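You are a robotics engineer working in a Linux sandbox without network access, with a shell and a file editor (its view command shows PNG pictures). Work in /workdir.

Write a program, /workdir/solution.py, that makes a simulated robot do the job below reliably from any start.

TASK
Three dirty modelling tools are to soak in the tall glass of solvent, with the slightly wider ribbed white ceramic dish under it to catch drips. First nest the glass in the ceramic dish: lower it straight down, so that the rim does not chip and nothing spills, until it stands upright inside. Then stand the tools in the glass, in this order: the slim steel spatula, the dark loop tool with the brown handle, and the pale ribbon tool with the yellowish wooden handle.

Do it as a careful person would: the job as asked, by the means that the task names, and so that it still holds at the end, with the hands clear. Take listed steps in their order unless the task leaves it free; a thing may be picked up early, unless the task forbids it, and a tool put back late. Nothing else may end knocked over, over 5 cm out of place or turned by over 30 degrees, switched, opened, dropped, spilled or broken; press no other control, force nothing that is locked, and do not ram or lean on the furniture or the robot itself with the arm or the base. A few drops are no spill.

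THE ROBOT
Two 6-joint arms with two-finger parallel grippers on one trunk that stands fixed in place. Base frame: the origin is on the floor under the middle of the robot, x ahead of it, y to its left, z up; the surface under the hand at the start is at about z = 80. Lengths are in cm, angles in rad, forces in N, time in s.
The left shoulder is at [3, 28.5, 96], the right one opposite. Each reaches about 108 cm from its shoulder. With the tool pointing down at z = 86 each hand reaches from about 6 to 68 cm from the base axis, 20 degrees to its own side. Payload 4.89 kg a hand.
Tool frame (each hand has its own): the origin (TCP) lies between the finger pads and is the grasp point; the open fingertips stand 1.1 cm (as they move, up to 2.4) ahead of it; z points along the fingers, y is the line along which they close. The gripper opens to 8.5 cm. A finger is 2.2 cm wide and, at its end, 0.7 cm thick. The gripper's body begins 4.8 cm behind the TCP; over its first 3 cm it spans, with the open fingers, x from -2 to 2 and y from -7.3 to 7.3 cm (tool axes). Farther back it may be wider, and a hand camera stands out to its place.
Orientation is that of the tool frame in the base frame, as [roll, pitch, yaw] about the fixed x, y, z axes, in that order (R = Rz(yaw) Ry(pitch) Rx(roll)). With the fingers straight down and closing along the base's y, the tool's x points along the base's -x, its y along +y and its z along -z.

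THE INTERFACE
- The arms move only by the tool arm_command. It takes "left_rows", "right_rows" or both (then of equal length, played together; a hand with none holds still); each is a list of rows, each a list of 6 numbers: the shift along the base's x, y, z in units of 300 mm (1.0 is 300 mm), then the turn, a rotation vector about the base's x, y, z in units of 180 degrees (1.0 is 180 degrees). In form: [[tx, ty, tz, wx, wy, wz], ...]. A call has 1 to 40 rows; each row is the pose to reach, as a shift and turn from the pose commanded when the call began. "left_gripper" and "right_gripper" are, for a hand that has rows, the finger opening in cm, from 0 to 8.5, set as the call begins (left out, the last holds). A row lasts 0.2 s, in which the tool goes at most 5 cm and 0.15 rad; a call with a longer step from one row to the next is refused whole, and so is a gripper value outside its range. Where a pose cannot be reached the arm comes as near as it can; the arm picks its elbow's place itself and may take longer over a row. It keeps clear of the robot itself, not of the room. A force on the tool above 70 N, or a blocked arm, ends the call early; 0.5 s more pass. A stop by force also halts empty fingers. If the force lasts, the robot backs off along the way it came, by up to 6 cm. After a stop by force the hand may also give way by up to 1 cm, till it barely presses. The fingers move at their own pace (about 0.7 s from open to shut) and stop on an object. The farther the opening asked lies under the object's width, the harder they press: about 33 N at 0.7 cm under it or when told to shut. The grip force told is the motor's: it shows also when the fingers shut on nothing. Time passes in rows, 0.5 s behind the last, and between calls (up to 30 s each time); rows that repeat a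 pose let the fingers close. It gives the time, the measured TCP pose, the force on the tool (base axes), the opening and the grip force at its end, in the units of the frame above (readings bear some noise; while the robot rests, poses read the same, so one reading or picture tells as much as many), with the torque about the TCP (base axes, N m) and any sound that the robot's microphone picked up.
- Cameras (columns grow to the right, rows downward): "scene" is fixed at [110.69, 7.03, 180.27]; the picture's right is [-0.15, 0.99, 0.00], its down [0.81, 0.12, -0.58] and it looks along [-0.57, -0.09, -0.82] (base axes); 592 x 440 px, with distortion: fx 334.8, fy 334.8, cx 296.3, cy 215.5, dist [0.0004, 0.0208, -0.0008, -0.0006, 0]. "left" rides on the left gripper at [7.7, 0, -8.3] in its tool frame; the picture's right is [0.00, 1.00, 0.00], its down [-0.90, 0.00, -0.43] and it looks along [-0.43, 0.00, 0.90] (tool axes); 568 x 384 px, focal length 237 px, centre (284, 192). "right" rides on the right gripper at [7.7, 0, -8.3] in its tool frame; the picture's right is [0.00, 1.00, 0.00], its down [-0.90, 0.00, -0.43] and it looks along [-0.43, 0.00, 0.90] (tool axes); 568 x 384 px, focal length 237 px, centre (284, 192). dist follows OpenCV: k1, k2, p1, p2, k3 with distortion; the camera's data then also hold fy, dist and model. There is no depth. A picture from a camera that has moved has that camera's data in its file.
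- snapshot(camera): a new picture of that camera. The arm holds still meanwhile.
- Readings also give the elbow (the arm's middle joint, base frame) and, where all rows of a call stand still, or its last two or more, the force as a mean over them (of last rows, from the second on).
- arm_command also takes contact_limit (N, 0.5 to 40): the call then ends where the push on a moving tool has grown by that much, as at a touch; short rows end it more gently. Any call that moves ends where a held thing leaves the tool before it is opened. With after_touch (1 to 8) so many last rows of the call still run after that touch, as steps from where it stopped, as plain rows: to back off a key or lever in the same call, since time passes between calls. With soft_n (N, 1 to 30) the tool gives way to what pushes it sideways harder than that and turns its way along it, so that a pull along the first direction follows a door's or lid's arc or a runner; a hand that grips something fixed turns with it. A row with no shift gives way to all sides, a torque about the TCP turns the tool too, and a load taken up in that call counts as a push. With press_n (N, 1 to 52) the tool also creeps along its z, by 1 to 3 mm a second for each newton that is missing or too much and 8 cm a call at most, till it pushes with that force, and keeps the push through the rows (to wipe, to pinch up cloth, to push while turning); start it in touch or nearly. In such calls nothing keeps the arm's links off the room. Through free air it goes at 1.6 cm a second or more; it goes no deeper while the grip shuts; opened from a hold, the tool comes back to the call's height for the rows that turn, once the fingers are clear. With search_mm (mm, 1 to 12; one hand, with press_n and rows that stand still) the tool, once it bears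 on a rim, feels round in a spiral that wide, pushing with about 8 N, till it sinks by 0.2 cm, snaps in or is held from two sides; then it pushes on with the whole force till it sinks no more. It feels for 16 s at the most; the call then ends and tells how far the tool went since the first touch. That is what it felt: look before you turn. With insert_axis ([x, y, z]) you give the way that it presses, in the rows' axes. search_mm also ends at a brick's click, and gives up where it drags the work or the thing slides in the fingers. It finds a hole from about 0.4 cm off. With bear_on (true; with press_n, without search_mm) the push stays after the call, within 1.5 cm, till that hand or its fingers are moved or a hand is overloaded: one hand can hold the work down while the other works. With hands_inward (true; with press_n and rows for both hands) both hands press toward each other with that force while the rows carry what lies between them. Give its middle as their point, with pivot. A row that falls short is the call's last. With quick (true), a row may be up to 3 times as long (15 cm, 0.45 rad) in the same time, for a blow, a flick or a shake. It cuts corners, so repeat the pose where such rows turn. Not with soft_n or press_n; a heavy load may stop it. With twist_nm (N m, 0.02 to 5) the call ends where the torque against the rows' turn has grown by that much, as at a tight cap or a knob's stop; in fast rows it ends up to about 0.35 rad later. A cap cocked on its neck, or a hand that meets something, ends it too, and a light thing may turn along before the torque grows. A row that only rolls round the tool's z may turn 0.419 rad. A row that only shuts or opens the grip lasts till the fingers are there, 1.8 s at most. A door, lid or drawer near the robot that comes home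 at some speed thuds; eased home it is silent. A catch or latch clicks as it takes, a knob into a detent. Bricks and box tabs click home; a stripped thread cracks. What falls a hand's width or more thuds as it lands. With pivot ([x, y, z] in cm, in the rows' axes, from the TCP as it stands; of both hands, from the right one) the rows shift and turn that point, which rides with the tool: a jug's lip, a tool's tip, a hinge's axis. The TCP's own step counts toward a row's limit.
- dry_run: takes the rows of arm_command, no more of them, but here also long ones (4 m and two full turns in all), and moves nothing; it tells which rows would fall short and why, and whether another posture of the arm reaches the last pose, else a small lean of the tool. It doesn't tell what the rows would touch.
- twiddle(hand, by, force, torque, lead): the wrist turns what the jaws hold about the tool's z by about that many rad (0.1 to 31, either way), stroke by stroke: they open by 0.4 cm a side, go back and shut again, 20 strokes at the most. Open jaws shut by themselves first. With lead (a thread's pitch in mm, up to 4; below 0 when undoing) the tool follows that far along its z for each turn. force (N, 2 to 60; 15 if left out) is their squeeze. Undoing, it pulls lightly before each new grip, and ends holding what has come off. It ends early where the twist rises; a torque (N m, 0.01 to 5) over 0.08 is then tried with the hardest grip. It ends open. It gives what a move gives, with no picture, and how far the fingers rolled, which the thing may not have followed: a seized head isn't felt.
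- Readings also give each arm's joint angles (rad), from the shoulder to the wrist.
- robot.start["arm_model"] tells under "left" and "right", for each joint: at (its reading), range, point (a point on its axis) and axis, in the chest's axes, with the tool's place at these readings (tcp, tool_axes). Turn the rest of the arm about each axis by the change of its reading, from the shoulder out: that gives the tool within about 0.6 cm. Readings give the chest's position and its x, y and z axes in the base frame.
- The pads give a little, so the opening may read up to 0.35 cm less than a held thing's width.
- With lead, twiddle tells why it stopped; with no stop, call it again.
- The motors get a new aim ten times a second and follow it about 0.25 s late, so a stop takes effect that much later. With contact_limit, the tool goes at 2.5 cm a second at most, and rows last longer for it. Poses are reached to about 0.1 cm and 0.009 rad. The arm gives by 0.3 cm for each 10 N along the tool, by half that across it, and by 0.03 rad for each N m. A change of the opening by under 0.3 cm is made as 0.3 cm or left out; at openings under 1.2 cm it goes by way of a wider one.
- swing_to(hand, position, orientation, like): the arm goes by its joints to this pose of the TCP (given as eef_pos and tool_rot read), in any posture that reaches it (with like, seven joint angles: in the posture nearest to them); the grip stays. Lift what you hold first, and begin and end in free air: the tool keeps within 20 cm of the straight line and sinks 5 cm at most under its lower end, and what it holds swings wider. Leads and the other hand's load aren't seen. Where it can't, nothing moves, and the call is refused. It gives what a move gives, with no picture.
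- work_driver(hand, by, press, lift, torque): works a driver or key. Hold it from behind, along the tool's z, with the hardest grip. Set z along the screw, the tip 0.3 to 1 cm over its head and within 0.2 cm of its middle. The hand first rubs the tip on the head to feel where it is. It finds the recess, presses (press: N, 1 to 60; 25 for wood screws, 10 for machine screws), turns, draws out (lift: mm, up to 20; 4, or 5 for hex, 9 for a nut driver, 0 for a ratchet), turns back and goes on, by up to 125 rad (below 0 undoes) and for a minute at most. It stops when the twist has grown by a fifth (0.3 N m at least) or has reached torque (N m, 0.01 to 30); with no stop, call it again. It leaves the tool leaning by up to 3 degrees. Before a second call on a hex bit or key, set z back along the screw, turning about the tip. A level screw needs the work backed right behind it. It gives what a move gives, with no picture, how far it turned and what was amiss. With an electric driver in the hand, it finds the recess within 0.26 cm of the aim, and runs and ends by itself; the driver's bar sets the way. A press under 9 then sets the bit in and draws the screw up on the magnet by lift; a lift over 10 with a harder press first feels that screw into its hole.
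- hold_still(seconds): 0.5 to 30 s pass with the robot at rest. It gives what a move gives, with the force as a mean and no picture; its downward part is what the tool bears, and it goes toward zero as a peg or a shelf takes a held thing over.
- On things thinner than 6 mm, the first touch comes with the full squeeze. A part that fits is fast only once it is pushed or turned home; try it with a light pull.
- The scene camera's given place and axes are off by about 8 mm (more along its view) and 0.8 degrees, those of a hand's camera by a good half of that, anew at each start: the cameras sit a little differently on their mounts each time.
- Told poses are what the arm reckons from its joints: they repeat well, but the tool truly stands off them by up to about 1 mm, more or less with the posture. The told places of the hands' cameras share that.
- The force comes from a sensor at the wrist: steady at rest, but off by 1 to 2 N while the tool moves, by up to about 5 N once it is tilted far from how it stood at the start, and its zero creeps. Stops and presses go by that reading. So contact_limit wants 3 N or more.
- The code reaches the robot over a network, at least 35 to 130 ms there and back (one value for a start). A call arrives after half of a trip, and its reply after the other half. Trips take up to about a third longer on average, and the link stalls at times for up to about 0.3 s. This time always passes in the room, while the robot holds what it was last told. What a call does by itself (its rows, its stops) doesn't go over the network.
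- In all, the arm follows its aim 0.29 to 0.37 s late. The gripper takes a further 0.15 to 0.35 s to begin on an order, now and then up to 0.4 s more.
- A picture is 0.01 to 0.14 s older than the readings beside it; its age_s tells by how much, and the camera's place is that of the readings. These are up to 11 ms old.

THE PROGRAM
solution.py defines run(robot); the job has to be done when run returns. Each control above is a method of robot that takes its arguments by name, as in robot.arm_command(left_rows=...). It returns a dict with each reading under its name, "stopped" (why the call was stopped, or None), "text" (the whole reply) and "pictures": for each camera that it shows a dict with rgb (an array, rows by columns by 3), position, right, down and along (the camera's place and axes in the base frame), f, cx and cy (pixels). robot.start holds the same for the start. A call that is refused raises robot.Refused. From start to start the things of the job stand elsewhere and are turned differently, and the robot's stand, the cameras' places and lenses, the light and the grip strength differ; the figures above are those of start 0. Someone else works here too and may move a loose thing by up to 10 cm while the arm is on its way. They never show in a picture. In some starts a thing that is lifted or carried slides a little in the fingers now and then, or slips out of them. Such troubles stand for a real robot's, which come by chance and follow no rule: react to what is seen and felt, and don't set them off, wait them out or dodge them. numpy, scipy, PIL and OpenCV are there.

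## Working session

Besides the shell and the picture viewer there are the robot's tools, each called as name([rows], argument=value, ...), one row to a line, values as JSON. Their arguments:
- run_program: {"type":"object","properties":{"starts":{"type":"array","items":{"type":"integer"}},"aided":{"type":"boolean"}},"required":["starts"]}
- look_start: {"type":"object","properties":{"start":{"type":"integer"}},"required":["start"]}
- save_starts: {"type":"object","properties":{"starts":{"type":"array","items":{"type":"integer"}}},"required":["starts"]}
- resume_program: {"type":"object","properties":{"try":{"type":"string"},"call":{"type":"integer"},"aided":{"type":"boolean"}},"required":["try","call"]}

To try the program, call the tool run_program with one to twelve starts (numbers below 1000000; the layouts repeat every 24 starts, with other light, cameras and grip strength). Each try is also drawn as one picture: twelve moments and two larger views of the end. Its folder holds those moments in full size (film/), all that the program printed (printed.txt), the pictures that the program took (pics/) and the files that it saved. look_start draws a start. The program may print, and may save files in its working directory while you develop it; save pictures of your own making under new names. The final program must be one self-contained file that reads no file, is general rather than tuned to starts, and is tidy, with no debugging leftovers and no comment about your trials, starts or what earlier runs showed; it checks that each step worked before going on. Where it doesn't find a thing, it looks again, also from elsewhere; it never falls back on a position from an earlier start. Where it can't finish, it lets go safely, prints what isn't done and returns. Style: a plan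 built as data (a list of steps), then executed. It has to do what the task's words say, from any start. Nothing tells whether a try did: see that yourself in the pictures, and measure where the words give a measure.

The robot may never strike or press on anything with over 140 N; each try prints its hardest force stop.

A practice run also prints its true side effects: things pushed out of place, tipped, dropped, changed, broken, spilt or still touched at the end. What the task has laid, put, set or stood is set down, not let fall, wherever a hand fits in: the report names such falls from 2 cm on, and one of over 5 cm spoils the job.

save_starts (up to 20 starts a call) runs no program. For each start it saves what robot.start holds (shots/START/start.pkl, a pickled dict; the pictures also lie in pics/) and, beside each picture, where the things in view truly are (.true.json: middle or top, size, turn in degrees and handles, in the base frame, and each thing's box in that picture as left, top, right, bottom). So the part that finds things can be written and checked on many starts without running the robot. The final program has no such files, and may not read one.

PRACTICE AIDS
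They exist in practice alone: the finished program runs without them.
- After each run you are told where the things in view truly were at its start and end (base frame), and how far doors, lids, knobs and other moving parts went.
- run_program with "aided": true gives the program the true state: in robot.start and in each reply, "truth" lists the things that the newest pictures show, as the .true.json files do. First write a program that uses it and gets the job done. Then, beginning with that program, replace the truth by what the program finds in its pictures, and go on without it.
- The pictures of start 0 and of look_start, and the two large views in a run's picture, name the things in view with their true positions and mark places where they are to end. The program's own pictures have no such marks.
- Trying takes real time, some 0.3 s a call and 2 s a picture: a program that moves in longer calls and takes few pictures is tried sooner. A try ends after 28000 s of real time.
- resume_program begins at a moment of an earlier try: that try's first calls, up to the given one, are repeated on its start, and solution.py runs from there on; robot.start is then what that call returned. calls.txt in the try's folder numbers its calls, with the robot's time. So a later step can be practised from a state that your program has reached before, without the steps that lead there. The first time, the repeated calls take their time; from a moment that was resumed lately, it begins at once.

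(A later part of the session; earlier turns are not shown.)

run_program(starts=[1012,1013,1014,1015,1016,1017,1018,1019,1020,1021,1022,1023])

```text
start 1012: the program ran to its end; ended at 992 s after 336 calls; force stops 0; side effects: none; picture: runs/035_start1012/film.png
truly, at the start (base frame, cm): tall glass middle [24.8, -22.3, 87.5], turned -38.0 degrees; spirit dish middle [23.2, 5.1, 82.3], turned -6.0 degrees; steel spatula middle [59.5, 1.2, 85.8], turned -95.0 degrees; dark loop tool middle [92.4, 24.8, 86.8], turned -69.0 degrees; pale ribbon tool middle [93.6, 16.0, 86.4], turned -43.0 degrees; long-nosed pliers middle [64.3, 30.8, 87.1], turned -121.0 degrees; pliers arm middle [67.5, 31.7, 87.1], turned to 0.0 degrees (shut 0.0, open 32.0); bamboo board middle [73.8, 25.2, 86.0], turned -69.0 degrees; clay dog model middle [79.6, 10.7, 97.8], turned -67.0 degrees; purple clay shaper middle [64.0, 1.4, 85.8], turned -107.0 degrees; clay nugget middle [66.2, -5.5, 86.0]; clay twist middle [73.5, 2.2, 87.2]
truly, at the end (base frame, cm): tall glass middle [23.4, 4.7, 88.3], turned -42.0 degrees; spirit dish middle [23.2, 5.1, 82.3], turned -6.0 degrees; steel spatula middle [22.8, 6.8, 90.2], turned 108.0 degrees; pale ribbon tool middle [24.2, 3.9, 89.9], turned -164.0 degrees; calipers leg middle [50.0, -42.0, 80.4], turned to 0.0 degrees (shut -10.0, open 70.0); clay pellet middle [49.9, 62.7, 81.2]; clay coil middle [54.2, 60.8, 81.0]; calipers middle [54.1, -44.2, 80.4], turned -84.0 degrees; clay pellet middle [58.7, 58.3, 81.2]
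truly, parts that move: pliers arm turns from 0 (shut) to 32 (open) degrees: 0 at the start, 0 to 0 on the way, 0 at the end; bench cleaner bottle trigger turns from 0 (shut) to 20 (open) degrees: -0 at the start, -0 to -0 on the way, -0 at the end; calipers leg turns from -10 (shut) to 70 (open) degrees: 0 at the start, 0 to 0 on the way, 0 at the end; plywood turntable turns from 0 (shut) to 360 (open) degrees: 0 at the start, -0.3 to 0 on the way, -0.3 at the end; middle bench drawer slides from 0 (shut) to 360 (open) mm: 0 at the start, 0 to 0 on the way, 0 at the end; right bench drawer slides from 0 (shut) to 360 (open) mm: 0 at the start, 0 to 0 on the way, 0 at the end
Trying to stand the steel spatula in the glass: stopped in row 8 (left hand): the held thing left the tool; the commanded pose is now the measured one.
Trying to stand the steel spatula in the glass: the fingers did not close on the steel spatula.
Trying to stand the pale ribbon tool in the glass: stopped in row 8 (left hand): the held thing left the tool; the commanded pose is now the measured one.
Trying to stand the pale ribbon tool in the glass: the pale ribbon tool has to be laid out for a better grip.
Done: the glass stands in the dish with the tools in it.

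start 1013: the program ran to its end; ended at 809 s after 277 calls; force stops 0; side effects: none; picture: runs/035_start1013/film.png
truly, at the start (base frame, cm): tall glass middle [30.9, -30.6, 87.5], turned 162.0 degrees; spirit dish middle [31.8, 2.5, 82.3], turned -4.0 degrees; steel spatula middle [59.5, -8.8, 85.8], turned -95.0 degrees; dark loop tool middle [92.4, 14.7, 86.8], turned -69.0 degrees; pale ribbon tool middle [93.6, 6.0, 86.4], turned -43.0 degrees; long-nosed pliers middle [64.3, 20.8, 87.1], turned -121.0 degrees; pliers arm middle [67.6, 21.7, 87.1], turned to 0.0 degrees (shut 0.0, open 32.0); purple clay shaper middle [64.0, -8.6, 85.8], turned -107.0 degrees; clay dog model middle [79.6, 0.7, 97.8], turned -67.0 degrees; bamboo board middle [73.8, 15.2, 86.0], turned -69.0 degrees; clay nugget middle [66.2, -15.5, 86.0]; clay twist middle [73.5, -7.8, 87.2]
truly, at the end (base frame, cm): tall glass middle [32.2, 2.1, 88.3], turned 154.0 degrees; spirit dish middle [31.8, 2.5, 82.3], turned -4.0 degrees; steel spatula middle [31.8, 3.8, 90.1], turned 101.0 degrees; pale ribbon tool middle [32.4, 3.0, 90.0], turned -54.0 degrees; calipers leg middle [50.0, -52.0, 80.4], turned to 0.0 degrees (shut -10.0, open 70.0); calipers middle [54.0, -54.2, 80.4], turned -84.0 degrees
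truly, parts that move: pliers arm turns from 0 (shut) to 32 (open) degrees: 0 at the start, 0 to 0 on the way, 0 at the end; bench cleaner bottle trigger turns from 0 (shut) to 20 (open) degrees: -0 at the start, -0 to -0 on the way, -0 at the end; calipers leg turns from -10 (shut) to 70 (open) degrees: 0 at the start, 0 to 0 on the way, 0 at the end; plywood turntable turns from 0 (shut) to 360 (open) degrees: 0 at the start, 0 to 0.1 on the way, -0 at the end
Trying to stand the pale ribbon tool in the glass: the pale ribbon tool has to be laid out for a better grip.
Done: the glass stands in the dish with the tools in it.

start 1014: the program ran to its end; ended at 368 s after 175 calls; force stops 0; side effects: spirit dish was pushed out of place; picture: runs/035_start1014/film.png
truly, at the start (base frame, cm): tall glass middle [26.5, -5.3, 87.5], turned -58.0 degrees; spirit dish middle [26.6, 7.0, 82.3], turned 78.0 degrees; steel spatula middle [59.5, -8.8, 85.8], turned -95.0 degrees; dark loop tool middle [92.4, 14.7, 86.8], turned -69.0 degrees; pale ribbon tool middle [93.6, 6.0, 86.4], turned -43.0 degrees; clay nugget middle [66.2, -15.5, 86.0]; purple clay shaper middle [64.0, -8.6, 85.8], turned -107.0 degrees; clay twist middle [73.5, -7.8, 87.2]; long-nosed pliers middle [64.3, 20.8, 87.1], turned -121.0 degrees; clay dog model middle [79.6, 0.7, 97.8], turned -67.0 degrees; pliers arm middle [67.6, 21.7, 87.1], turned to 0.0 degrees (shut 0.0, open 32.0); size list middle [84.7, -17.0, 87.3], its own corners [[68.1, -11.1, 87.4], [74.8, -31.6, 87.3], [101.3, -22.9, 87.1], [94.6, -2.4, 87.3]], 100% lying open; muscle chart middle [84.9, -17.0, 87.4], its own corners [[68.2, -11.1, 87.4], [75.0, -31.6, 87.4], [101.5, -22.9, 87.2], [94.7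, -2.3, 87.4]], 100% lying open; bamboo board middle [73.8, 15.2, 86.0], turned -69.0 degrees; brown wooden board middle [86.5, -14.4, 86.4], turned -67.0 degrees
truly, at the end (base frame, cm): tall glass middle [26.5, -2.2, 88.3], turned -66.0 degrees; spirit dish middle [26.6, -1.4, 82.3], turned 74.0 degrees; steel spatula middle [59.5, -8.8, 85.8], turned -95.0 degrees; dark loop tool middle [92.4, 14.7, 86.8], turned -69.0 degrees; pale ribbon tool middle [93.6, 6.0, 86.4], turned -43.0 degrees; clay pellet middle [49.9, 52.7, 81.2]; calipers leg middle [50.0, -52.0, 80.4], turned to 0.0 degrees (shut -10.0, open 70.0); clay pellet middle [50.7, 59.4, 81.1]; clay coil middle [54.2, 50.8, 81.0]; clay pellet middle [49.6, 63.2, 81.0]; calipers middle [54.0, -54.2, 80.4], turned -84.0 degrees; aluminium tray middle [54.5, 55.5, 80.6], turned -86.0 degrees; clay coil middle [54.8, 60.7, 80.9]; clay pellet middle [58.7, 48.2, 81.2]; thick clay roll middle [58.6, 57.0, 81.4]
truly, parts that move: pliers arm turns from 0 (shut) to 32 (open) degrees: 0 at the start, 0 to 0 on the way, 0 at the end; bench cleaner bottle trigger turns from 0 (shut) to 20 (open) degrees: -0 at the start, -0 to -0 on the way, -0 at the end; calipers leg turns from -10 (shut) to 70 (open) degrees: 0 at the start, 0 to 0 on the way, 0 at the end; plywood turntable turns from 0 (shut) to 360 (open) degrees: 0 at the start, 0 to 0 on the way, 0 at the end; middle bench drawer slides from 0 (shut) to 360 (open) mm: 0 at the start, 0 to 0 on the way, 0 at the end
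Trying to nest the glass in the dish: the glass and the dish are not to be seen where they were.
Trying to nest the glass in the dish: the glass and the dish are not to be seen where they were.
Trying to nest the glass in the dish: the glass and the dish are not to be seen where they were.
Trying to nest the glass in the dish: the glass and the dish are not to be seen where they were.
Trying to nest the glass in the dish: the glass and the dish are not to be seen where they were.
Not done: nest the glass in the dish; stand the steel spatula in the glass; stand the dark loop tool in the glass; stand the pale ribbon tool in the glass.

start 1015: the program ran to its end; ended at 793 s after 271 calls; force stops 0; side effects: none; picture: runs/035_start1015/film.png
truly, at the start (base frame, cm): tall glass middle [31.1, -26.0, 87.5], turned 30.0 degrees; spirit dish middle [33.5, -3.6, 82.3], turned 116.0 degrees; steel spatula middle [59.5, -8.8, 85.8], turned -95.0 degrees; dark loop tool middle [92.4, 14.7, 86.8], turned -69.0 degrees; pale ribbon tool middle [93.6, 6.0, 86.4], turned -43.0 degrees; long-nosed pliers middle [64.3, 20.8, 87.1], turned -121.0 degrees; pliers arm middle [67.6, 21.7, 87.1], turned to 0.0 degrees (shut 0.0, open 32.0); purple clay shaper middle [64.0, -8.6, 85.8], turned -107.0 degrees; bamboo board middle [73.8, 15.2, 86.0], turned -69.0 degrees; clay dog model middle [79.6, 0.7, 97.8], turned -67.0 degrees
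truly, at the end (base frame, cm): tall glass middle [33.7, -3.9, 88.3], turned 28.0 degrees; spirit dish middle [33.5, -3.6, 82.3], turned 116.0 degrees; steel spatula middle [33.7, -2.3, 90.0], turned 94.0 degrees; pale ribbon tool middle [34.7, -4.7, 89.9], turned 70.0 degrees; clay pellet middle [49.9, 52.7, 81.2]; calipers leg middle [50.0, -52.0, 80.4], turned to 0.0 degrees (shut -10.0, open 70.0); clay pellet middle [50.7, 59.4, 81.1]; clay coil middle [54.2, 50.8, 81.0]; clay pellet middle [49.6, 63.2, 81.0]; calipers middle [54.0, -54.2, 80.4], turned -84.0 degrees; aluminium tray middle [54.5, 55.5, 80.6], turned -86.0 degrees; clay coil middle [54.8, 60.7, 80.9]; clay pellet middle [58.7, 48.2, 81.2]; thick clay roll middle [58.6, 57.0, 81.4]
truly, parts that move: pliers arm turns from 0 (shut) to 32 (open) degrees: 0 at the start, 0 to 0 on the way, 0 at the end; calipers leg turns from -10 (shut) to 70 (open) degrees: 0 at the start, 0 to 0 on the way, 0 at the end; bench cleaner bottle trigger turns from 0 (shut) to 20 (open) degrees: -0 at the start, -0 to -0 on the way, -0 at the end; plywood turntable turns from 0 (shut) to 360 (open) degrees: 0 at the start, -0.4 to 0 on the way, -0.4 at the end; middle bench drawer slides from 0 (shut) to 360 (open) mm: 0 at the start, 0 to 0 on the way, 0 at the end
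Trying to stand the pale ribbon tool in the glass: stopped in row 8 (left hand): the held thing left the tool; the commanded pose is now the measured one.
Trying to stand the pale ribbon tool in the glass: the pale ribbon tool has to be laid out for a better grip.
Done: the glass stands in the dish with the tools in it.

start 1016: the program ran to its end; ended at 787 s after 264 calls; force stops 0; side effects: none; picture: runs/035_start1016/film.png
truly, at the start (base frame, cm): tall glass middle [25.5, -37.0, 87.5], turned 107.0 degrees; spirit dish middle [26.0, 5.2, 82.3], turned 73.0 degrees; steel spatula middle [59.5, -8.8, 85.8], turned -95.0 degrees; dark loop tool middle [92.4, 14.7, 86.8], turned -69.0 degrees; pale ribbon tool middle [93.6, 6.0, 86.4], turned -43.0 degrees; clay nugget middle [66.2, -15.5, 86.0]
truly, at the end (base frame, cm): tall glass middle [25.8, 5.3, 88.3], turned 108.0 degrees; spirit dish middle [26.0, 5.2, 82.3], turned 73.0 degrees; steel spatula middle [24.6, 6.5, 90.1], turned 133.0 degrees; pale ribbon tool middle [25.5, 5.2, 89.7], turned 20.0 degrees; clay pellet middle [49.9, 52.7, 81.2]; calipers leg middle [50.0, -52.0, 80.4], turned to 0.0 degrees (shut -10.0, open 70.0); clay pellet middle [50.7, 59.4, 81.1]; clay coil middle [54.2, 50.8, 81.0]; calipers middle [54.0, -54.2, 80.4], turned -84.0 degrees; aluminium tray middle [54.5, 55.5, 80.6], turned -86.0 degrees; clay coil middle [54.8, 60.7, 80.9]; clay pellet middle [58.7, 48.2, 81.2]; thick clay roll middle [58.6, 57.0, 81.4]
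truly, parts that move: calipers leg turns from -10 (shut) to 70 (open) degrees: 0 at the start, 0 to 0 on the way, 0 at the end; bench cleaner bottle trigger turns from 0 (shut) to 20 (open) degrees: -0 at the start, -0 to -0 on the way, -0 at the end; pliers arm turns from 0 (shut) to 32 (open) degrees: 0 at the start, 0 to 0 on the way, 0 at the end; plywood turntable turns from 0 (shut) to 360 (open) degrees: 0 at the start, -0.2 to 0.1 on the way, -0.2 at the end; right bench drawer slides from 0 (shut) to 360 (open) mm: 0 at the start, 0 to 0 on the way, 0 at the end; middle bench drawer slides from 0 (shut) to 360 (open) mm: 0 at the start, 0 to 0 on the way, 0 at the end
Trying to stand the steel spatula in the glass: stopped in row 8 (right hand): the held thing left the tool; the commanded pose is now the measured one.
Done: the glass stands in the dish with the tools in it.

start 1017: the program ran to its end; ended at 809 s after 267 calls; force stops 0; side effects: none; picture: runs/035_start1017/film.png
truly, at the start (base frame, cm): tall glass middle [40.1, -35.8, 87.5], turned -55.0 degrees; spirit dish middle [34.6, -1.8, 82.3], turned 138.0 degrees; steel spatula middle [59.5, -13.8, 85.8], turned -95.0 degrees; dark loop tool middle [92.4, 9.8, 86.8], turned -69.0 degrees; pale ribbon tool middle [93.6, 1.0, 86.4], turned -43.0 degrees; long-nosed pliers middle [64.3, 15.8, 87.1], turned -121.0 degrees; pliers arm middle [67.5, 16.7, 87.1], turned to 0.0 degrees (shut 0.0, open 32.0); calipers middle [54.1, -59.2, 80.4], turned -84.0 degrees; calipers leg middle [50.0, -57.0, 80.4], turned to 0.0 degrees (shut -10.0, open 70.0); purple clay shaper middle [64.0, -13.6, 85.8], turned -107.0 degrees; bamboo board middle [73.8, 10.2, 86.0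], turned -69.0 degrees; clay nugget middle [66.2, -20.5, 86.0]; clay dog model middle [79.6, -4.3, 97.8], turned -67.0 degrees; lid middle [92.0, -58.0, 103.5], turned -75.0 degrees; clay twist middle [73.5, -12.8, 87.2]; art brush middle [61.5, -65.0, 80.5], turned -86.0 degrees
truly, at the end (base frame, cm): tall glass middle [34.5, -2.0, 88.3], turned -55.0 degrees; spirit dish middle [34.6, -1.8, 82.3], turned 138.0 degrees; steel spatula middle [34.0, -0.4, 90.1], turned 92.0 degrees; pale ribbon tool middle [35.0, -1.0, 89.9], turned -36.0 degrees; clay pellet middle [49.9, 47.7, 81.2]; clay pellet middle [50.7, 54.4, 81.1]; clay pellet middle [49.6, 58.2, 81.0]; calipers leg middle [50.0, -57.0, 80.4], turned to 0.0 degrees (shut -10.0, open 70.0); clay coil middle [54.2, 45.8, 81.0]; clay coil middle [54.7, 55.7, 80.9]; aluminium tray middle [54.5, 50.5, 80.6], turned -86.0 degrees; calipers middle [54.1, -59.2, 80.4], turned -84.0 degrees; thick clay roll middle [58.6, 52.0, 81.4]; clay pellet middle [58.7, 43.3, 81.2]
truly, parts that move: pliers arm turns from 0 (shut) to 32 (open) degrees: 0 at the start, 0 to 0 on the way, 0 at the end; calipers leg turns from -10 (shut) to 70 (open) degrees: 0 at the start, 0 to 0 on the way, 0 at the end; bench cleaner bottle trigger turns from 0 (shut) to 20 (open) degrees: -0 at the start, -0 to -0 on the way, -0 at the end; plywood turntable turns from 0 (shut) to 360 (open) degrees: 0 at the start, -0.1 to 0.1 on the way, -0.1 at the end; middle bench drawer slides from 0 (shut) to 360 (open) mm: 0 at the start, 0 to 0 on the way, 0 at the end
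Trying to stand the pale ribbon tool in the glass: the pale ribbon tool has to be laid out for a better grip.
Done: the glass stands in the dish with the tools in it.

start 1018: the program ran to its end; ended at 829 s after 277 calls; force stops 0; side effects: none; picture: runs/035_start1018/film.png
truly, at the start (base frame, cm): tall glass middle [41.8, -26.1, 87.5], turned 20.0 degrees; spirit dish middle [28.7, 16.6, 82.3], turned 51.0 degrees; steel spatula middle [59.5, -8.8, 85.8], turned -95.0 degrees; dark loop tool middle [92.4, 14.7, 86.8], turned -69.0 degrees; pale ribbon tool middle [93.6, 6.0, 86.4], turned -43.0 degrees; long-nosed pliers middle [64.3, 20.8, 87.1], turned -121.0 degrees; pliers arm middle [67.6, 21.7, 87.1], turned to 0.0 degrees (shut 0.0, open 32.0); bamboo board middle [73.8, 15.2, 86.0], turned -69.0 degrees
truly, at the end (base frame, cm): tall glass middle [28.9, 16.5, 88.3], turned 10.0 degrees; spirit dish middle [28.7, 16.6, 82.3], turned 51.0 degrees; steel spatula middle [28.2, 18.0, 90.1], turned 111.0 degrees; pale ribbon tool middle [29.2, 17.6, 90.0], turned -41.0 degrees; clay pellet middle [49.9, 52.7, 81.2]; calipers leg middle [50.0, -52.0, 80.4], turned to 0.0 degrees (shut -10.0, open 70.0); clay pellet middle [50.7, 59.4, 81.1]; clay coil middle [54.2, 50.8, 81.0]; clay pellet middle [49.6, 63.2, 81.0]; calipers middle [54.0, -54.2, 80.4], turned -84.0 degrees; aluminium tray middle [54.5, 55.5, 80.6], turned -86.0 degrees; clay coil middle [54.8, 60.7, 80.9]; clay pellet middle [58.7, 48.2, 81.2]; thick clay roll middle [58.6, 57.0, 81.4]
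truly, parts that move: pliers arm turns from 0 (shut) to 32 (open) degrees: 0 at the start, 0 to 0 on the way, 0 at the end; calipers leg turns from -10 (shut) to 70 (open) degrees: 0 at the start, 0 to 0 on the way, 0 at the end; bench cleaner bottle trigger turns from 0 (shut) to 20 (open) degrees: -0 at the start, -0 to -0 on the way, -0 at the end; plywood turntable turns from 0 (shut) to 360 (open) degrees: 0 at the start, -0.1 to 0 on the way, -0.1 at the end; middle bench drawer slides from 0 (shut) to 360 (open) mm: 0 at the start, 0 to 0 on the way, 0 at the end
Trying to stand the pale ribbon tool in the glass: the pale ribbon tool has to be laid out for a better grip.
Done: the glass stands in the dish with the tools in it.

start 1019: the program ran to its end; ended at 863 s after 308 calls; force stops 0; side effects: none; picture: runs/035_start1019/film.png
truly, at the start (base frame, cm): tall glass middle [26.8, -8.7, 87.5], turned 108.0 degrees; spirit dish middle [44.3, -10.1, 82.3], turned -74.0 degrees; steel spatula middle [59.5, -3.8, 85.8], turned -95.0 degrees; dark loop tool middle [92.4, 19.8, 86.8], turned -69.0 degrees; pale ribbon tool middle [93.6, 11.0, 86.4], turned -43.0 degrees
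truly, at the end (base frame, cm): tall glass middle [44.3, -10.2, 88.3], turned 109.0 degrees; spirit dish middle [44.3, -10.1, 82.3], turned -74.0 degrees; steel spatula middle [44.7, -8.4, 90.1], turned 77.0 degrees; dark loop tool middle [90.6, 23.7, 85.8], turned -62.0 degrees; pale ribbon tool middle [92.8, 11.8, 86.4], turned -36.0 degrees; clay pellet middle [49.9, 57.7, 81.2]; calipers leg middle [50.0, -47.0, 80.4], turned to 0.0 degrees (shut -10.0, open 70.0); clay coil middle [54.2, 55.8, 81.0]; calipers middle [54.1, -49.2, 80.4], turned -84.0 degrees; clay pellet middle [50.7, 64.4, 81.1]; clay pellet middle [58.7, 53.3, 81.2]; aluminium tray middle [54.5, 60.5, 80.6], turned -86.0 degrees; clay pellet middle [49.6, 68.2, 81.0]
truly, parts that move: bench cleaner bottle trigger turns from 0 (shut) to 20 (open) degrees: -0 at the start, -0 to -0 on the way, -0 at the end; calipers leg turns from -10 (shut) to 70 (open) degrees: 0 at the start, 0 to 0 on the way, 0 at the end; pliers arm turns from 0 (shut) to 32 (open) degrees: 0 at the start, 0 to 0 on the way, 0 at the end; plywood turntable turns from 0 (shut) to 360 (open) degrees: 0 at the start, -0.4 to 5 on the way, 5 at the end
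Trying to stand the dark loop tool in the glass: stopped in row 9 (left hand): the held thing left the tool; the commanded pose is now the measured one.
Trying to stand the dark loop tool in the glass: the fingers did not close on the dark loop tool.
Trying to stand the dark loop tool in the glass: the fingers did not close on the dark loop tool.
Trying to stand the dark loop tool in the glass: the fingers did not close on the dark loop tool.
Trying to stand the dark loop tool in the glass: the fingers did not close on the dark loop tool.
Trying to stand the dark loop tool in the glass: the fingers did not close on the dark loop tool.
Trying to stand the dark loop tool in the glass: the fingers did not close on the dark loop tool.
Trying to stand the dark loop tool in the glass: the fingers did not close on the dark loop tool.
Trying to stand the dark loop tool in the glass: the fingers did not close on the dark loop tool.
Not done: stand the dark loop tool in the glass; stand the pale ribbon tool in the glass.

start 1020: the program ran to its end; ended at 792 s after 265 calls; force stops 0; side effects: none; picture: runs/035_start1020/film.png
truly, at the start (base frame, cm): tall glass middle [44.9, -7.5, 87.5], turned -141.0 degrees; spirit dish middle [30.5, 24.2, 82.3], turned 71.0 degrees; steel spatula middle [59.5, -13.8, 85.8], turned -95.0 degrees; dark loop tool middle [92.4, 9.7, 86.8], turned -69.0 degrees; pale ribbon tool middle [93.6, 1.0, 86.4], turned -43.0 degrees; long-nosed pliers middle [64.3, 15.8, 87.1], turned -121.0 degrees; pliers arm middle [67.5, 16.7, 87.1], turned to 0.0 degrees (shut 0.0, open 32.0); purple clay shaper middle [64.0, -13.6, 85.8], turned -107.0 degrees; bamboo board middle [73.8, 10.2, 86.0], turned -69.0 degrees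; clay nugget middle [66.2, -20.5, 86.0]; clay pellet middle [58.7, 43.2, 81.2]; clay twist middle [73.5, -12.8, 87.2]
truly, at the end (base frame, cm): tall glass middle [30.6, 24.2, 88.3], turned -95.0 degrees; spirit dish middle [30.5, 24.2, 82.3], turned 71.0 degrees; steel spatula middle [29.7, 25.7, 90.1], turned 100.0 degrees; pale ribbon tool middle [30.1, 24.0, 89.7], turned 43.0 degrees; clay pellet middle [49.9, 47.7, 81.2]; clay pellet middle [50.7, 54.4, 81.1]; clay pellet middle [49.6, 58.2, 81.0]; calipers leg middle [50.0, -57.0, 80.4], turned to 0.0 degrees (shut -10.0, open 70.0); clay coil middle [54.2, 45.8, 81.0]; clay coil middle [54.8, 55.7, 80.9]; aluminium tray middle [54.5, 50.5, 80.6], turned -86.0 degrees; calipers middle [54.0, -59.2, 80.4], turned -84.0 degrees; thick clay roll middle [58.6, 52.0, 81.4]; clay pellet middle [58.7, 43.2, 81.2]
truly, parts that move: pliers arm turns from 0 (shut) to 32 (open) degrees: 0 at the start, 0 to 0 on the way, 0 at the end; bench cleaner bottle trigger turns from 0 (shut) to 20 (open) degrees: -0 at the start, -0 to -0 on the way, -0 at the end; calipers leg turns from -10 (shut) to 70 (open) degrees: 0 at the start, 0 to 0 on the way, 0 at the end; plywood turntable turns from 0 (shut) to 360 (open) degrees: 0 at the start, -0.2 to 0 on the way, -0.1 at the end; middle bench drawer slides from 0 (shut) to 360 (open) mm: 0 at the start, 0 to 0 on the way, 0 at the end; left bench drawer slides from 0 (shut) to 360 (open) mm: 0 at the start, 0 to 0 on the way, 0 at the end
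Trying to stand the pale ribbon tool in the glass: the pale ribbon tool has to be laid out for a better grip.
Done: the glass stands in the dish with the tools in it.

start 1021: the program ran to its end; ended at 910 s after 315 calls; force stops 0; side effects: none; picture: runs/035_start1021/film.png
truly, at the start (base frame, cm): tall glass middle [36.3, -14.3, 87.5], turned -126.0 degrees; spirit dish middle [35.4, 10.3, 82.3], turned 150.0 degrees; steel spatula middle [59.5, -3.8, 85.8], turned -95.0 degrees; dark loop tool middle [92.4, 19.8, 86.8], turned -69.0 degrees; pale ribbon tool middle [93.6, 11.0, 86.4], turned -43.0 degrees; long-nosed pliers middle [64.3, 25.8, 87.1], turned -121.0 degrees; pliers arm middle [67.5, 26.7, 87.1], turned to 0.0 degrees (shut 0.0, open 32.0); bamboo board middle [73.8, 20.2, 86.0], turned -69.0 degrees; clay nugget middle [66.2, -10.5, 86.0]; purple clay shaper middle [64.0, -3.6, 85.8], turned -107.0 degrees; clay dog model middle [79.6, 5.7, 97.8], turned -67.0 degrees
truly, at the end (base frame, cm): tall glass middle [35.5, 10.3, 88.3], turned -126.0 degrees; spirit dish middle [35.4, 10.3, 82.3], turned 150.0 degrees; steel spatula middle [35.1, 12.0, 90.1], turned 110.0 degrees; dark loop tool middle [34.7, 9.7, 87.4], turned -19.0 degrees; pale ribbon tool middle [35.2, 10.9, 89.9], turned -29.0 degrees; clay pellet middle [49.9, 57.7, 81.2]; calipers leg middle [50.0, -47.0, 80.4], turned to 0.0 degrees (shut -10.0, open 70.0); clay coil middle [54.2, 55.8, 81.0]; calipers middle [54.1, -49.2, 80.4], turned -84.0 degrees; clay pellet middle [50.7, 64.4, 81.1]; clay pellet middle [58.7, 53.3, 81.2]; aluminium tray middle [54.5, 60.5, 80.6], turned -86.0 degrees; clay pellet middle [49.6, 68.2, 81.0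]
truly, parts that move: pliers arm turns from 0 (shut) to 32 (open) degrees: 0 at the start, 0 to 0 on the way, 0 at the end; bench cleaner bottle trigger turns from 0 (shut) to 20 (open) degrees: -0 at the start, -0 to -0 on the way, -0 at the end; calipers leg turns from -10 (shut) to 70 (open) degrees: 0 at the start, 0 to 0 on the way, 0 at the end; plywood turntable turns from 0 (shut) to 360 (open) degrees: 0 at the start, -0.1 to 0 on the way, -0.1 at the end
Trying to stand the steel spatula in the glass: the steel spatula does not go down into the glass.
Trying to stand the pale ribbon tool in the glass: the pale ribbon tool has to be laid out for a better grip.
Done: the glass stands in the dish with the tools in it.

start 1022: the program ran to its end; ended at 689 s after 236 calls; force stops 0; side effects: none; picture: runs/035_start1022/film.png
truly, at the start (base frame, cm): tall glass middle [31.7, -3.1, 87.5], turned 8.0 degrees; spirit dish middle [27.2, 22.7, 82.3], turned -173.0 degrees; steel spatula middle [59.5, -8.8, 85.8], turned -95.0 degrees; dark loop tool middle [92.4, 14.7, 86.8], turned -69.0 degrees; pale ribbon tool middle [93.6, 6.0, 86.4], turned -43.0 degrees; long-nosed pliers middle [64.3, 20.8, 87.1], turned -121.0 degrees; pliers arm middle [67.6, 21.7, 87.1], turned to 0.0 degrees (shut 0.0, open 32.0); clay nugget middle [66.2, -15.5, 86.0]; purple clay shaper middle [64.0, -8.6, 85.8], turned -107.0 degrees; clay twist middle [73.5, -7.8, 87.2]; bamboo board middle [73.8, 15.2, 86.0], turned -69.0 degrees; clay pellet middle [58.7, 48.2, 81.2]; clay dog model middle [79.6, 0.7, 97.8], turned -67.0 degrees; clay coil middle [54.2, 50.8, 81.0]; clay pellet middle [49.9, 52.7, 81.2]
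truly, at the end (base frame, cm): tall glass middle [27.1, 22.8, 88.3], turned 7.0 degrees; spirit dish middle [27.2, 22.7, 82.3], turned -173.0 degrees; steel spatula middle [25.7, 22.6, 90.0], turned 17.0 degrees; pale ribbon tool middle [26.6, 23.2, 89.8], turned 42.0 degrees; clay pellet middle [49.9, 52.7, 81.2]; calipers leg middle [50.0, -52.0, 80.4], turned to 0.0 degrees (shut -10.0, open 70.0); clay pellet middle [50.7, 59.4, 81.1]; clay coil middle [54.2, 50.8, 81.0]; clay pellet middle [49.6, 63.2, 81.0]; calipers middle [54.0, -54.2, 80.4], turned -84.0 degrees; aluminium tray middle [54.5, 55.5, 80.6], turned -86.0 degrees; clay coil middle [54.8, 60.7, 80.9]; clay pellet middle [58.7, 48.2, 81.2]; thick clay roll middle [58.6, 57.0, 81.4]
truly, parts that move: pliers arm turns from 0 (shut) to 32 (open) degrees: 0 at the start, 0 to 0 on the way, 0 at the end; bench cleaner bottle trigger turns from 0 (shut) to 20 (open) degrees: -0 at the start, -0 to -0 on the way, -0 at the end; calipers leg turns from -10 (shut) to 70 (open) degrees: 0 at the start, 0 to 0 on the way, 0 at the end; plywood turntable turns from 0 (shut) to 360 (open) degrees: 0 at the start, -0.1 to 0 on the way, -0.1 at the end; middle bench drawer slides from 0 (shut) to 360 (open) mm: 0 at the start, 0 to 0 on the way, 0 at the end
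Done: the glass stands in the dish with the tools in it.

start 1023: the program ran to its end; ended at 867 s after 291 calls; force stops 0; side effects: none; picture: runs/035_start1023/film.png
truly, at the start (base frame, cm): tall glass middle [39.0, -7.9, 87.5], turned -92.0 degrees; spirit dish middle [39.7, 19.6, 82.3], turned 177.0 degrees; steel spatula middle [59.5, -3.8, 85.8], turned -95.0 degrees; dark loop tool middle [92.4, 19.8, 86.8], turned -69.0 degrees; pale ribbon tool middle [93.6, 11.0, 86.4], turned -43.0 degrees; clay nugget middle [66.2, -10.5, 86.0]; purple clay shaper middle [64.0, -3.6, 85.8], turned -107.0 degrees; long-nosed pliers middle [64.3, 25.8, 87.1], turned -121.0 degrees; pliers arm middle [67.5, 26.7, 87.1], turned to 0.0 degrees (shut 0.0, open 32.0)
truly, at the end (base frame, cm): tall glass middle [39.7, 19.5, 88.3], turned -93.0 degrees; spirit dish middle [39.7, 19.6, 82.3], turned 177.0 degrees; steel spatula middle [39.7, 21.5, 90.1], turned 84.0 degrees; dark loop tool middle [38.4, 19.2, 87.5], turned -39.0 degrees; pale ribbon tool middle [39.2, 20.1, 89.9], turned -20.0 degrees; clay pellet middle [49.9, 57.7, 81.2]; calipers leg middle [50.0, -47.0, 80.4], turned to 0.0 degrees (shut -10.0, open 70.0); clay coil middle [54.2, 55.8, 81.0]; calipers middle [54.1, -49.2, 80.4], turned -84.0 degrees; clay pellet middle [50.7, 64.4, 81.1]; clay pellet middle [58.7, 53.3, 81.2]; aluminium tray middle [54.5, 60.5, 80.6], turned -86.0 degrees; clay pellet middle [49.6, 68.2, 81.0]
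truly, parts that move: pliers arm turns from 0 (shut) to 32 (open) degrees: 0 at the start, 0 to 0 on the way, 0 at the end; calipers leg turns from -10 (shut) to 70 (open) degrees: 0 at the start, 0 to 0 on the way, 0 at the end; bench cleaner bottle trigger turns from 0 (shut) to 20 (open) degrees: -0 at the start, -0 to -0 on the way, -0 at the end; plywood turntable turns from 0 (shut) to 360 (open) degrees: 0 at the start, -0.2 to 0 on the way, -0.1 at the end
Trying to stand the steel spatula in the glass: stopped in row 21 (right hand): the held thing left the tool; the commanded pose is now the measured one.
Trying to stand the pale ribbon tool in the glass: the pale ribbon tool has to be laid out for a better grip.
Done: the glass stands in the dish with the tools in it.
```

```bash
cd /workdir && ls && ls runs | tail -30 && wc -l src/*.py && cat runs/035_start1014/printed.txt && cat runs/035_start1014/calls.txt | head -120
```

```text
D.pkl
OV.pkl
__pycache__
collect.py
dev.py
devwrap.py
e1.py
e2.py
e3.py
ed.py
exp0.py
exp1.py
exp2.py
exp3.py
exp4.py
exp5.py
inglass.pkl
kin.py
lib.py
log.txt
m1.py
memlog.txt
mk.sh
mkcloud.py
mont.py
mounts.pkl
o0.txt
o1.txt
o12.txt
o13.txt
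o2.txt
pics
prof.py
runs
shots
solution.py
src
src_ctx3
src_ctx4
src_ctx5
src_ctx6
src_ctx7
src_ctx8
src_ctx8b
start0
t1.py
t10.py
t11.py
t12.py
t13.py
t14.py
t15.py
t16.py
t17.py
t18.py
t19.py
t2.py
t20.py
t21.py
t22.py
t23.py
t24.py
t25.py
t26.py
t27.py
t28.py
t29.py
t3.py
t30.py
t31.py
t32.py
t33.py
t34.py
t35.py
t36.py
t37.py
t38.py
t39.py
t4.py
t40.py
t41.py
t42.py
t43.py
t44.py
t45.py
t5.py
t50.py
t6.py
t7.py
t8.py
t9.py
tab.py
unused.py
v
032_start28
032_start48
033_start13
033_start14
033_start7
033_start9
034_start1000
034_start1001
034_start1002
034_start1003
034_start1004
034_start1005
034_start1006
034_start1007
034_start1008
034_start1009
034_start1010
034_start1011
035_start1012
035_start1013
035_start1014
035_start1015
035_start1016
035_start1017
035_start1018
035_start1019
035_start1020
035_start1021
035_start1022
035_start1023
    75 src/a_head.py
   197 src/b_arm.py
   137 src/c_cam.py
    81 src/d_ring.py
   142 src/e_map.py
   384 src/f_tool.py
   467 src/g_plan.py
   554 src/h_job.py
  2037 total
Trying to nest the glass in the dish: the glass and the dish are not to be seen where they were.
Trying to nest the glass in the dish: the glass and the dish are not to be seen where they were.
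Trying to nest the glass in the dish: the glass and the dish are not to be seen where they were.
Trying to nest the glass in the dish: the glass and the dish are not to be seen where they were.
Trying to nest the glass in the dish: the glass and the dish are not to be seen where they were.
Not done: nest the glass in the dish; stand the steel spatula in the glass; stand the dark loop tool in the glass; stand the pale ribbon tool in the glass.
1 2.7 s arm_command
2 7.5 s arm_command
3 7.5 s snapshot
4 9.0 s arm_command
5 9.1 s snapshot
6 10.5 s arm_command
7 10.6 s snapshot
8 13.2 s arm_command
9 13.3 s snapshot
10 14.8 s arm_command
11 14.8 s snapshot
12 16.5 s arm_command
13 16.5 s snapshot
14 18.0 s arm_command
15 18.0 s snapshot
16 21.3 s arm_command
17 21.4 s snapshot
18 23.0 s arm_command
19 23.1 s snapshot
20 25.9 s arm_command
21 26.0 s snapshot
22 28.1 s arm_command
23 28.1 s snapshot
24 30.4 s arm_command
25 30.4 s snapshot
26 32.3 s arm_command
27 32.3 s snapshot
28 35.8 s arm_command
29 37.6 s arm_command
30 37.7 s snapshot
31 39.5 s arm_command
32 39.6 s snapshot
33 41.4 s arm_command
34 41.5 s snapshot
35 43.4 s arm_command
36 43.4 s snapshot
37 48.3 s arm_command
38 48.3 s snapshot
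39 50.1 s arm_command
40 50.1 s snapshot
41 51.8 s arm_command
42 51.8 s snapshot
43 53.7 s arm_command
44 53.7 s snapshot
45 55.2 s arm_command
46 55.3 s snapshot
47 56.9 s arm_command
48 57.0 s snapshot
49 58.6 s arm_command
50 58.7 s snapshot
51 60.2 s arm_command
52 60.2 s snapshot
53 61.7 s arm_command
54 61.7 s snapshot
55 63.2 s arm_command
56 63.2 s snapshot
57 66.5 s arm_command
58 66.6 s snapshot
59 68.0 s arm_command
60 68.1 s snapshot
61 69.6 s arm_command
62 69.6 s snapshot
63 72.5 s arm_command
64 106.5 s arm_command
65 106.6 s snapshot
66 109.4 s arm_command
67 109.5 s snapshot
68 116.3 s arm_command
69 120.1 s arm_command
70 124.2 s arm_command
71 124.2 s snapshot
72 125.9 s arm_command
73 125.9 s snapshot
74 129.0 s arm_command
75 129.1 s snapshot
76 131.8 s arm_command
77 137.2 s arm_command
78 139.1 s arm_command
79 139.1 s snapshot
80 141.0 s arm_command
81 143.5 s arm_command
82 143.6 s snapshot
83 143.7 s snapshot
84 146.8 s arm_command
85 146.8 s snapshot
86 148.3 s arm_command
87 149.4 s arm_command
88 152.5 s arm_command
89 153.5 s arm_command
90 156.0 s arm_command
91 158.6 s arm_command
92 164.7 s arm_command
93 165.6 s arm_command
94 167.2 s arm_command
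95 167.3 s snapshot
96 170.6 s arm_command
97 170.7 s snapshot
98 175.2 s arm_command
99 179.3 s arm_command
100 179.3 s snapshot
101 183.9 s arm_command
102 187.8 s arm_command
103 187.8 s snapshot
104 191.3 s arm_command
105 191.4 s snapshot
106 194.8 s arm_command
107 194.8 s snapshot
108 199.0 s arm_command
109 199.1 s snapshot
110 204.8 s arm_command
111 204.9 s snapshot
112 211.1 s arm_command
113 212.5 s arm_command
114 216.2 s arm_command
115 216.2 s snapshot
116 220.6 s arm_command
117 220.7 s snapshot
118 225.6 s arm_command
119 229.4 s arm_command
120 229.5 s snapshot
```

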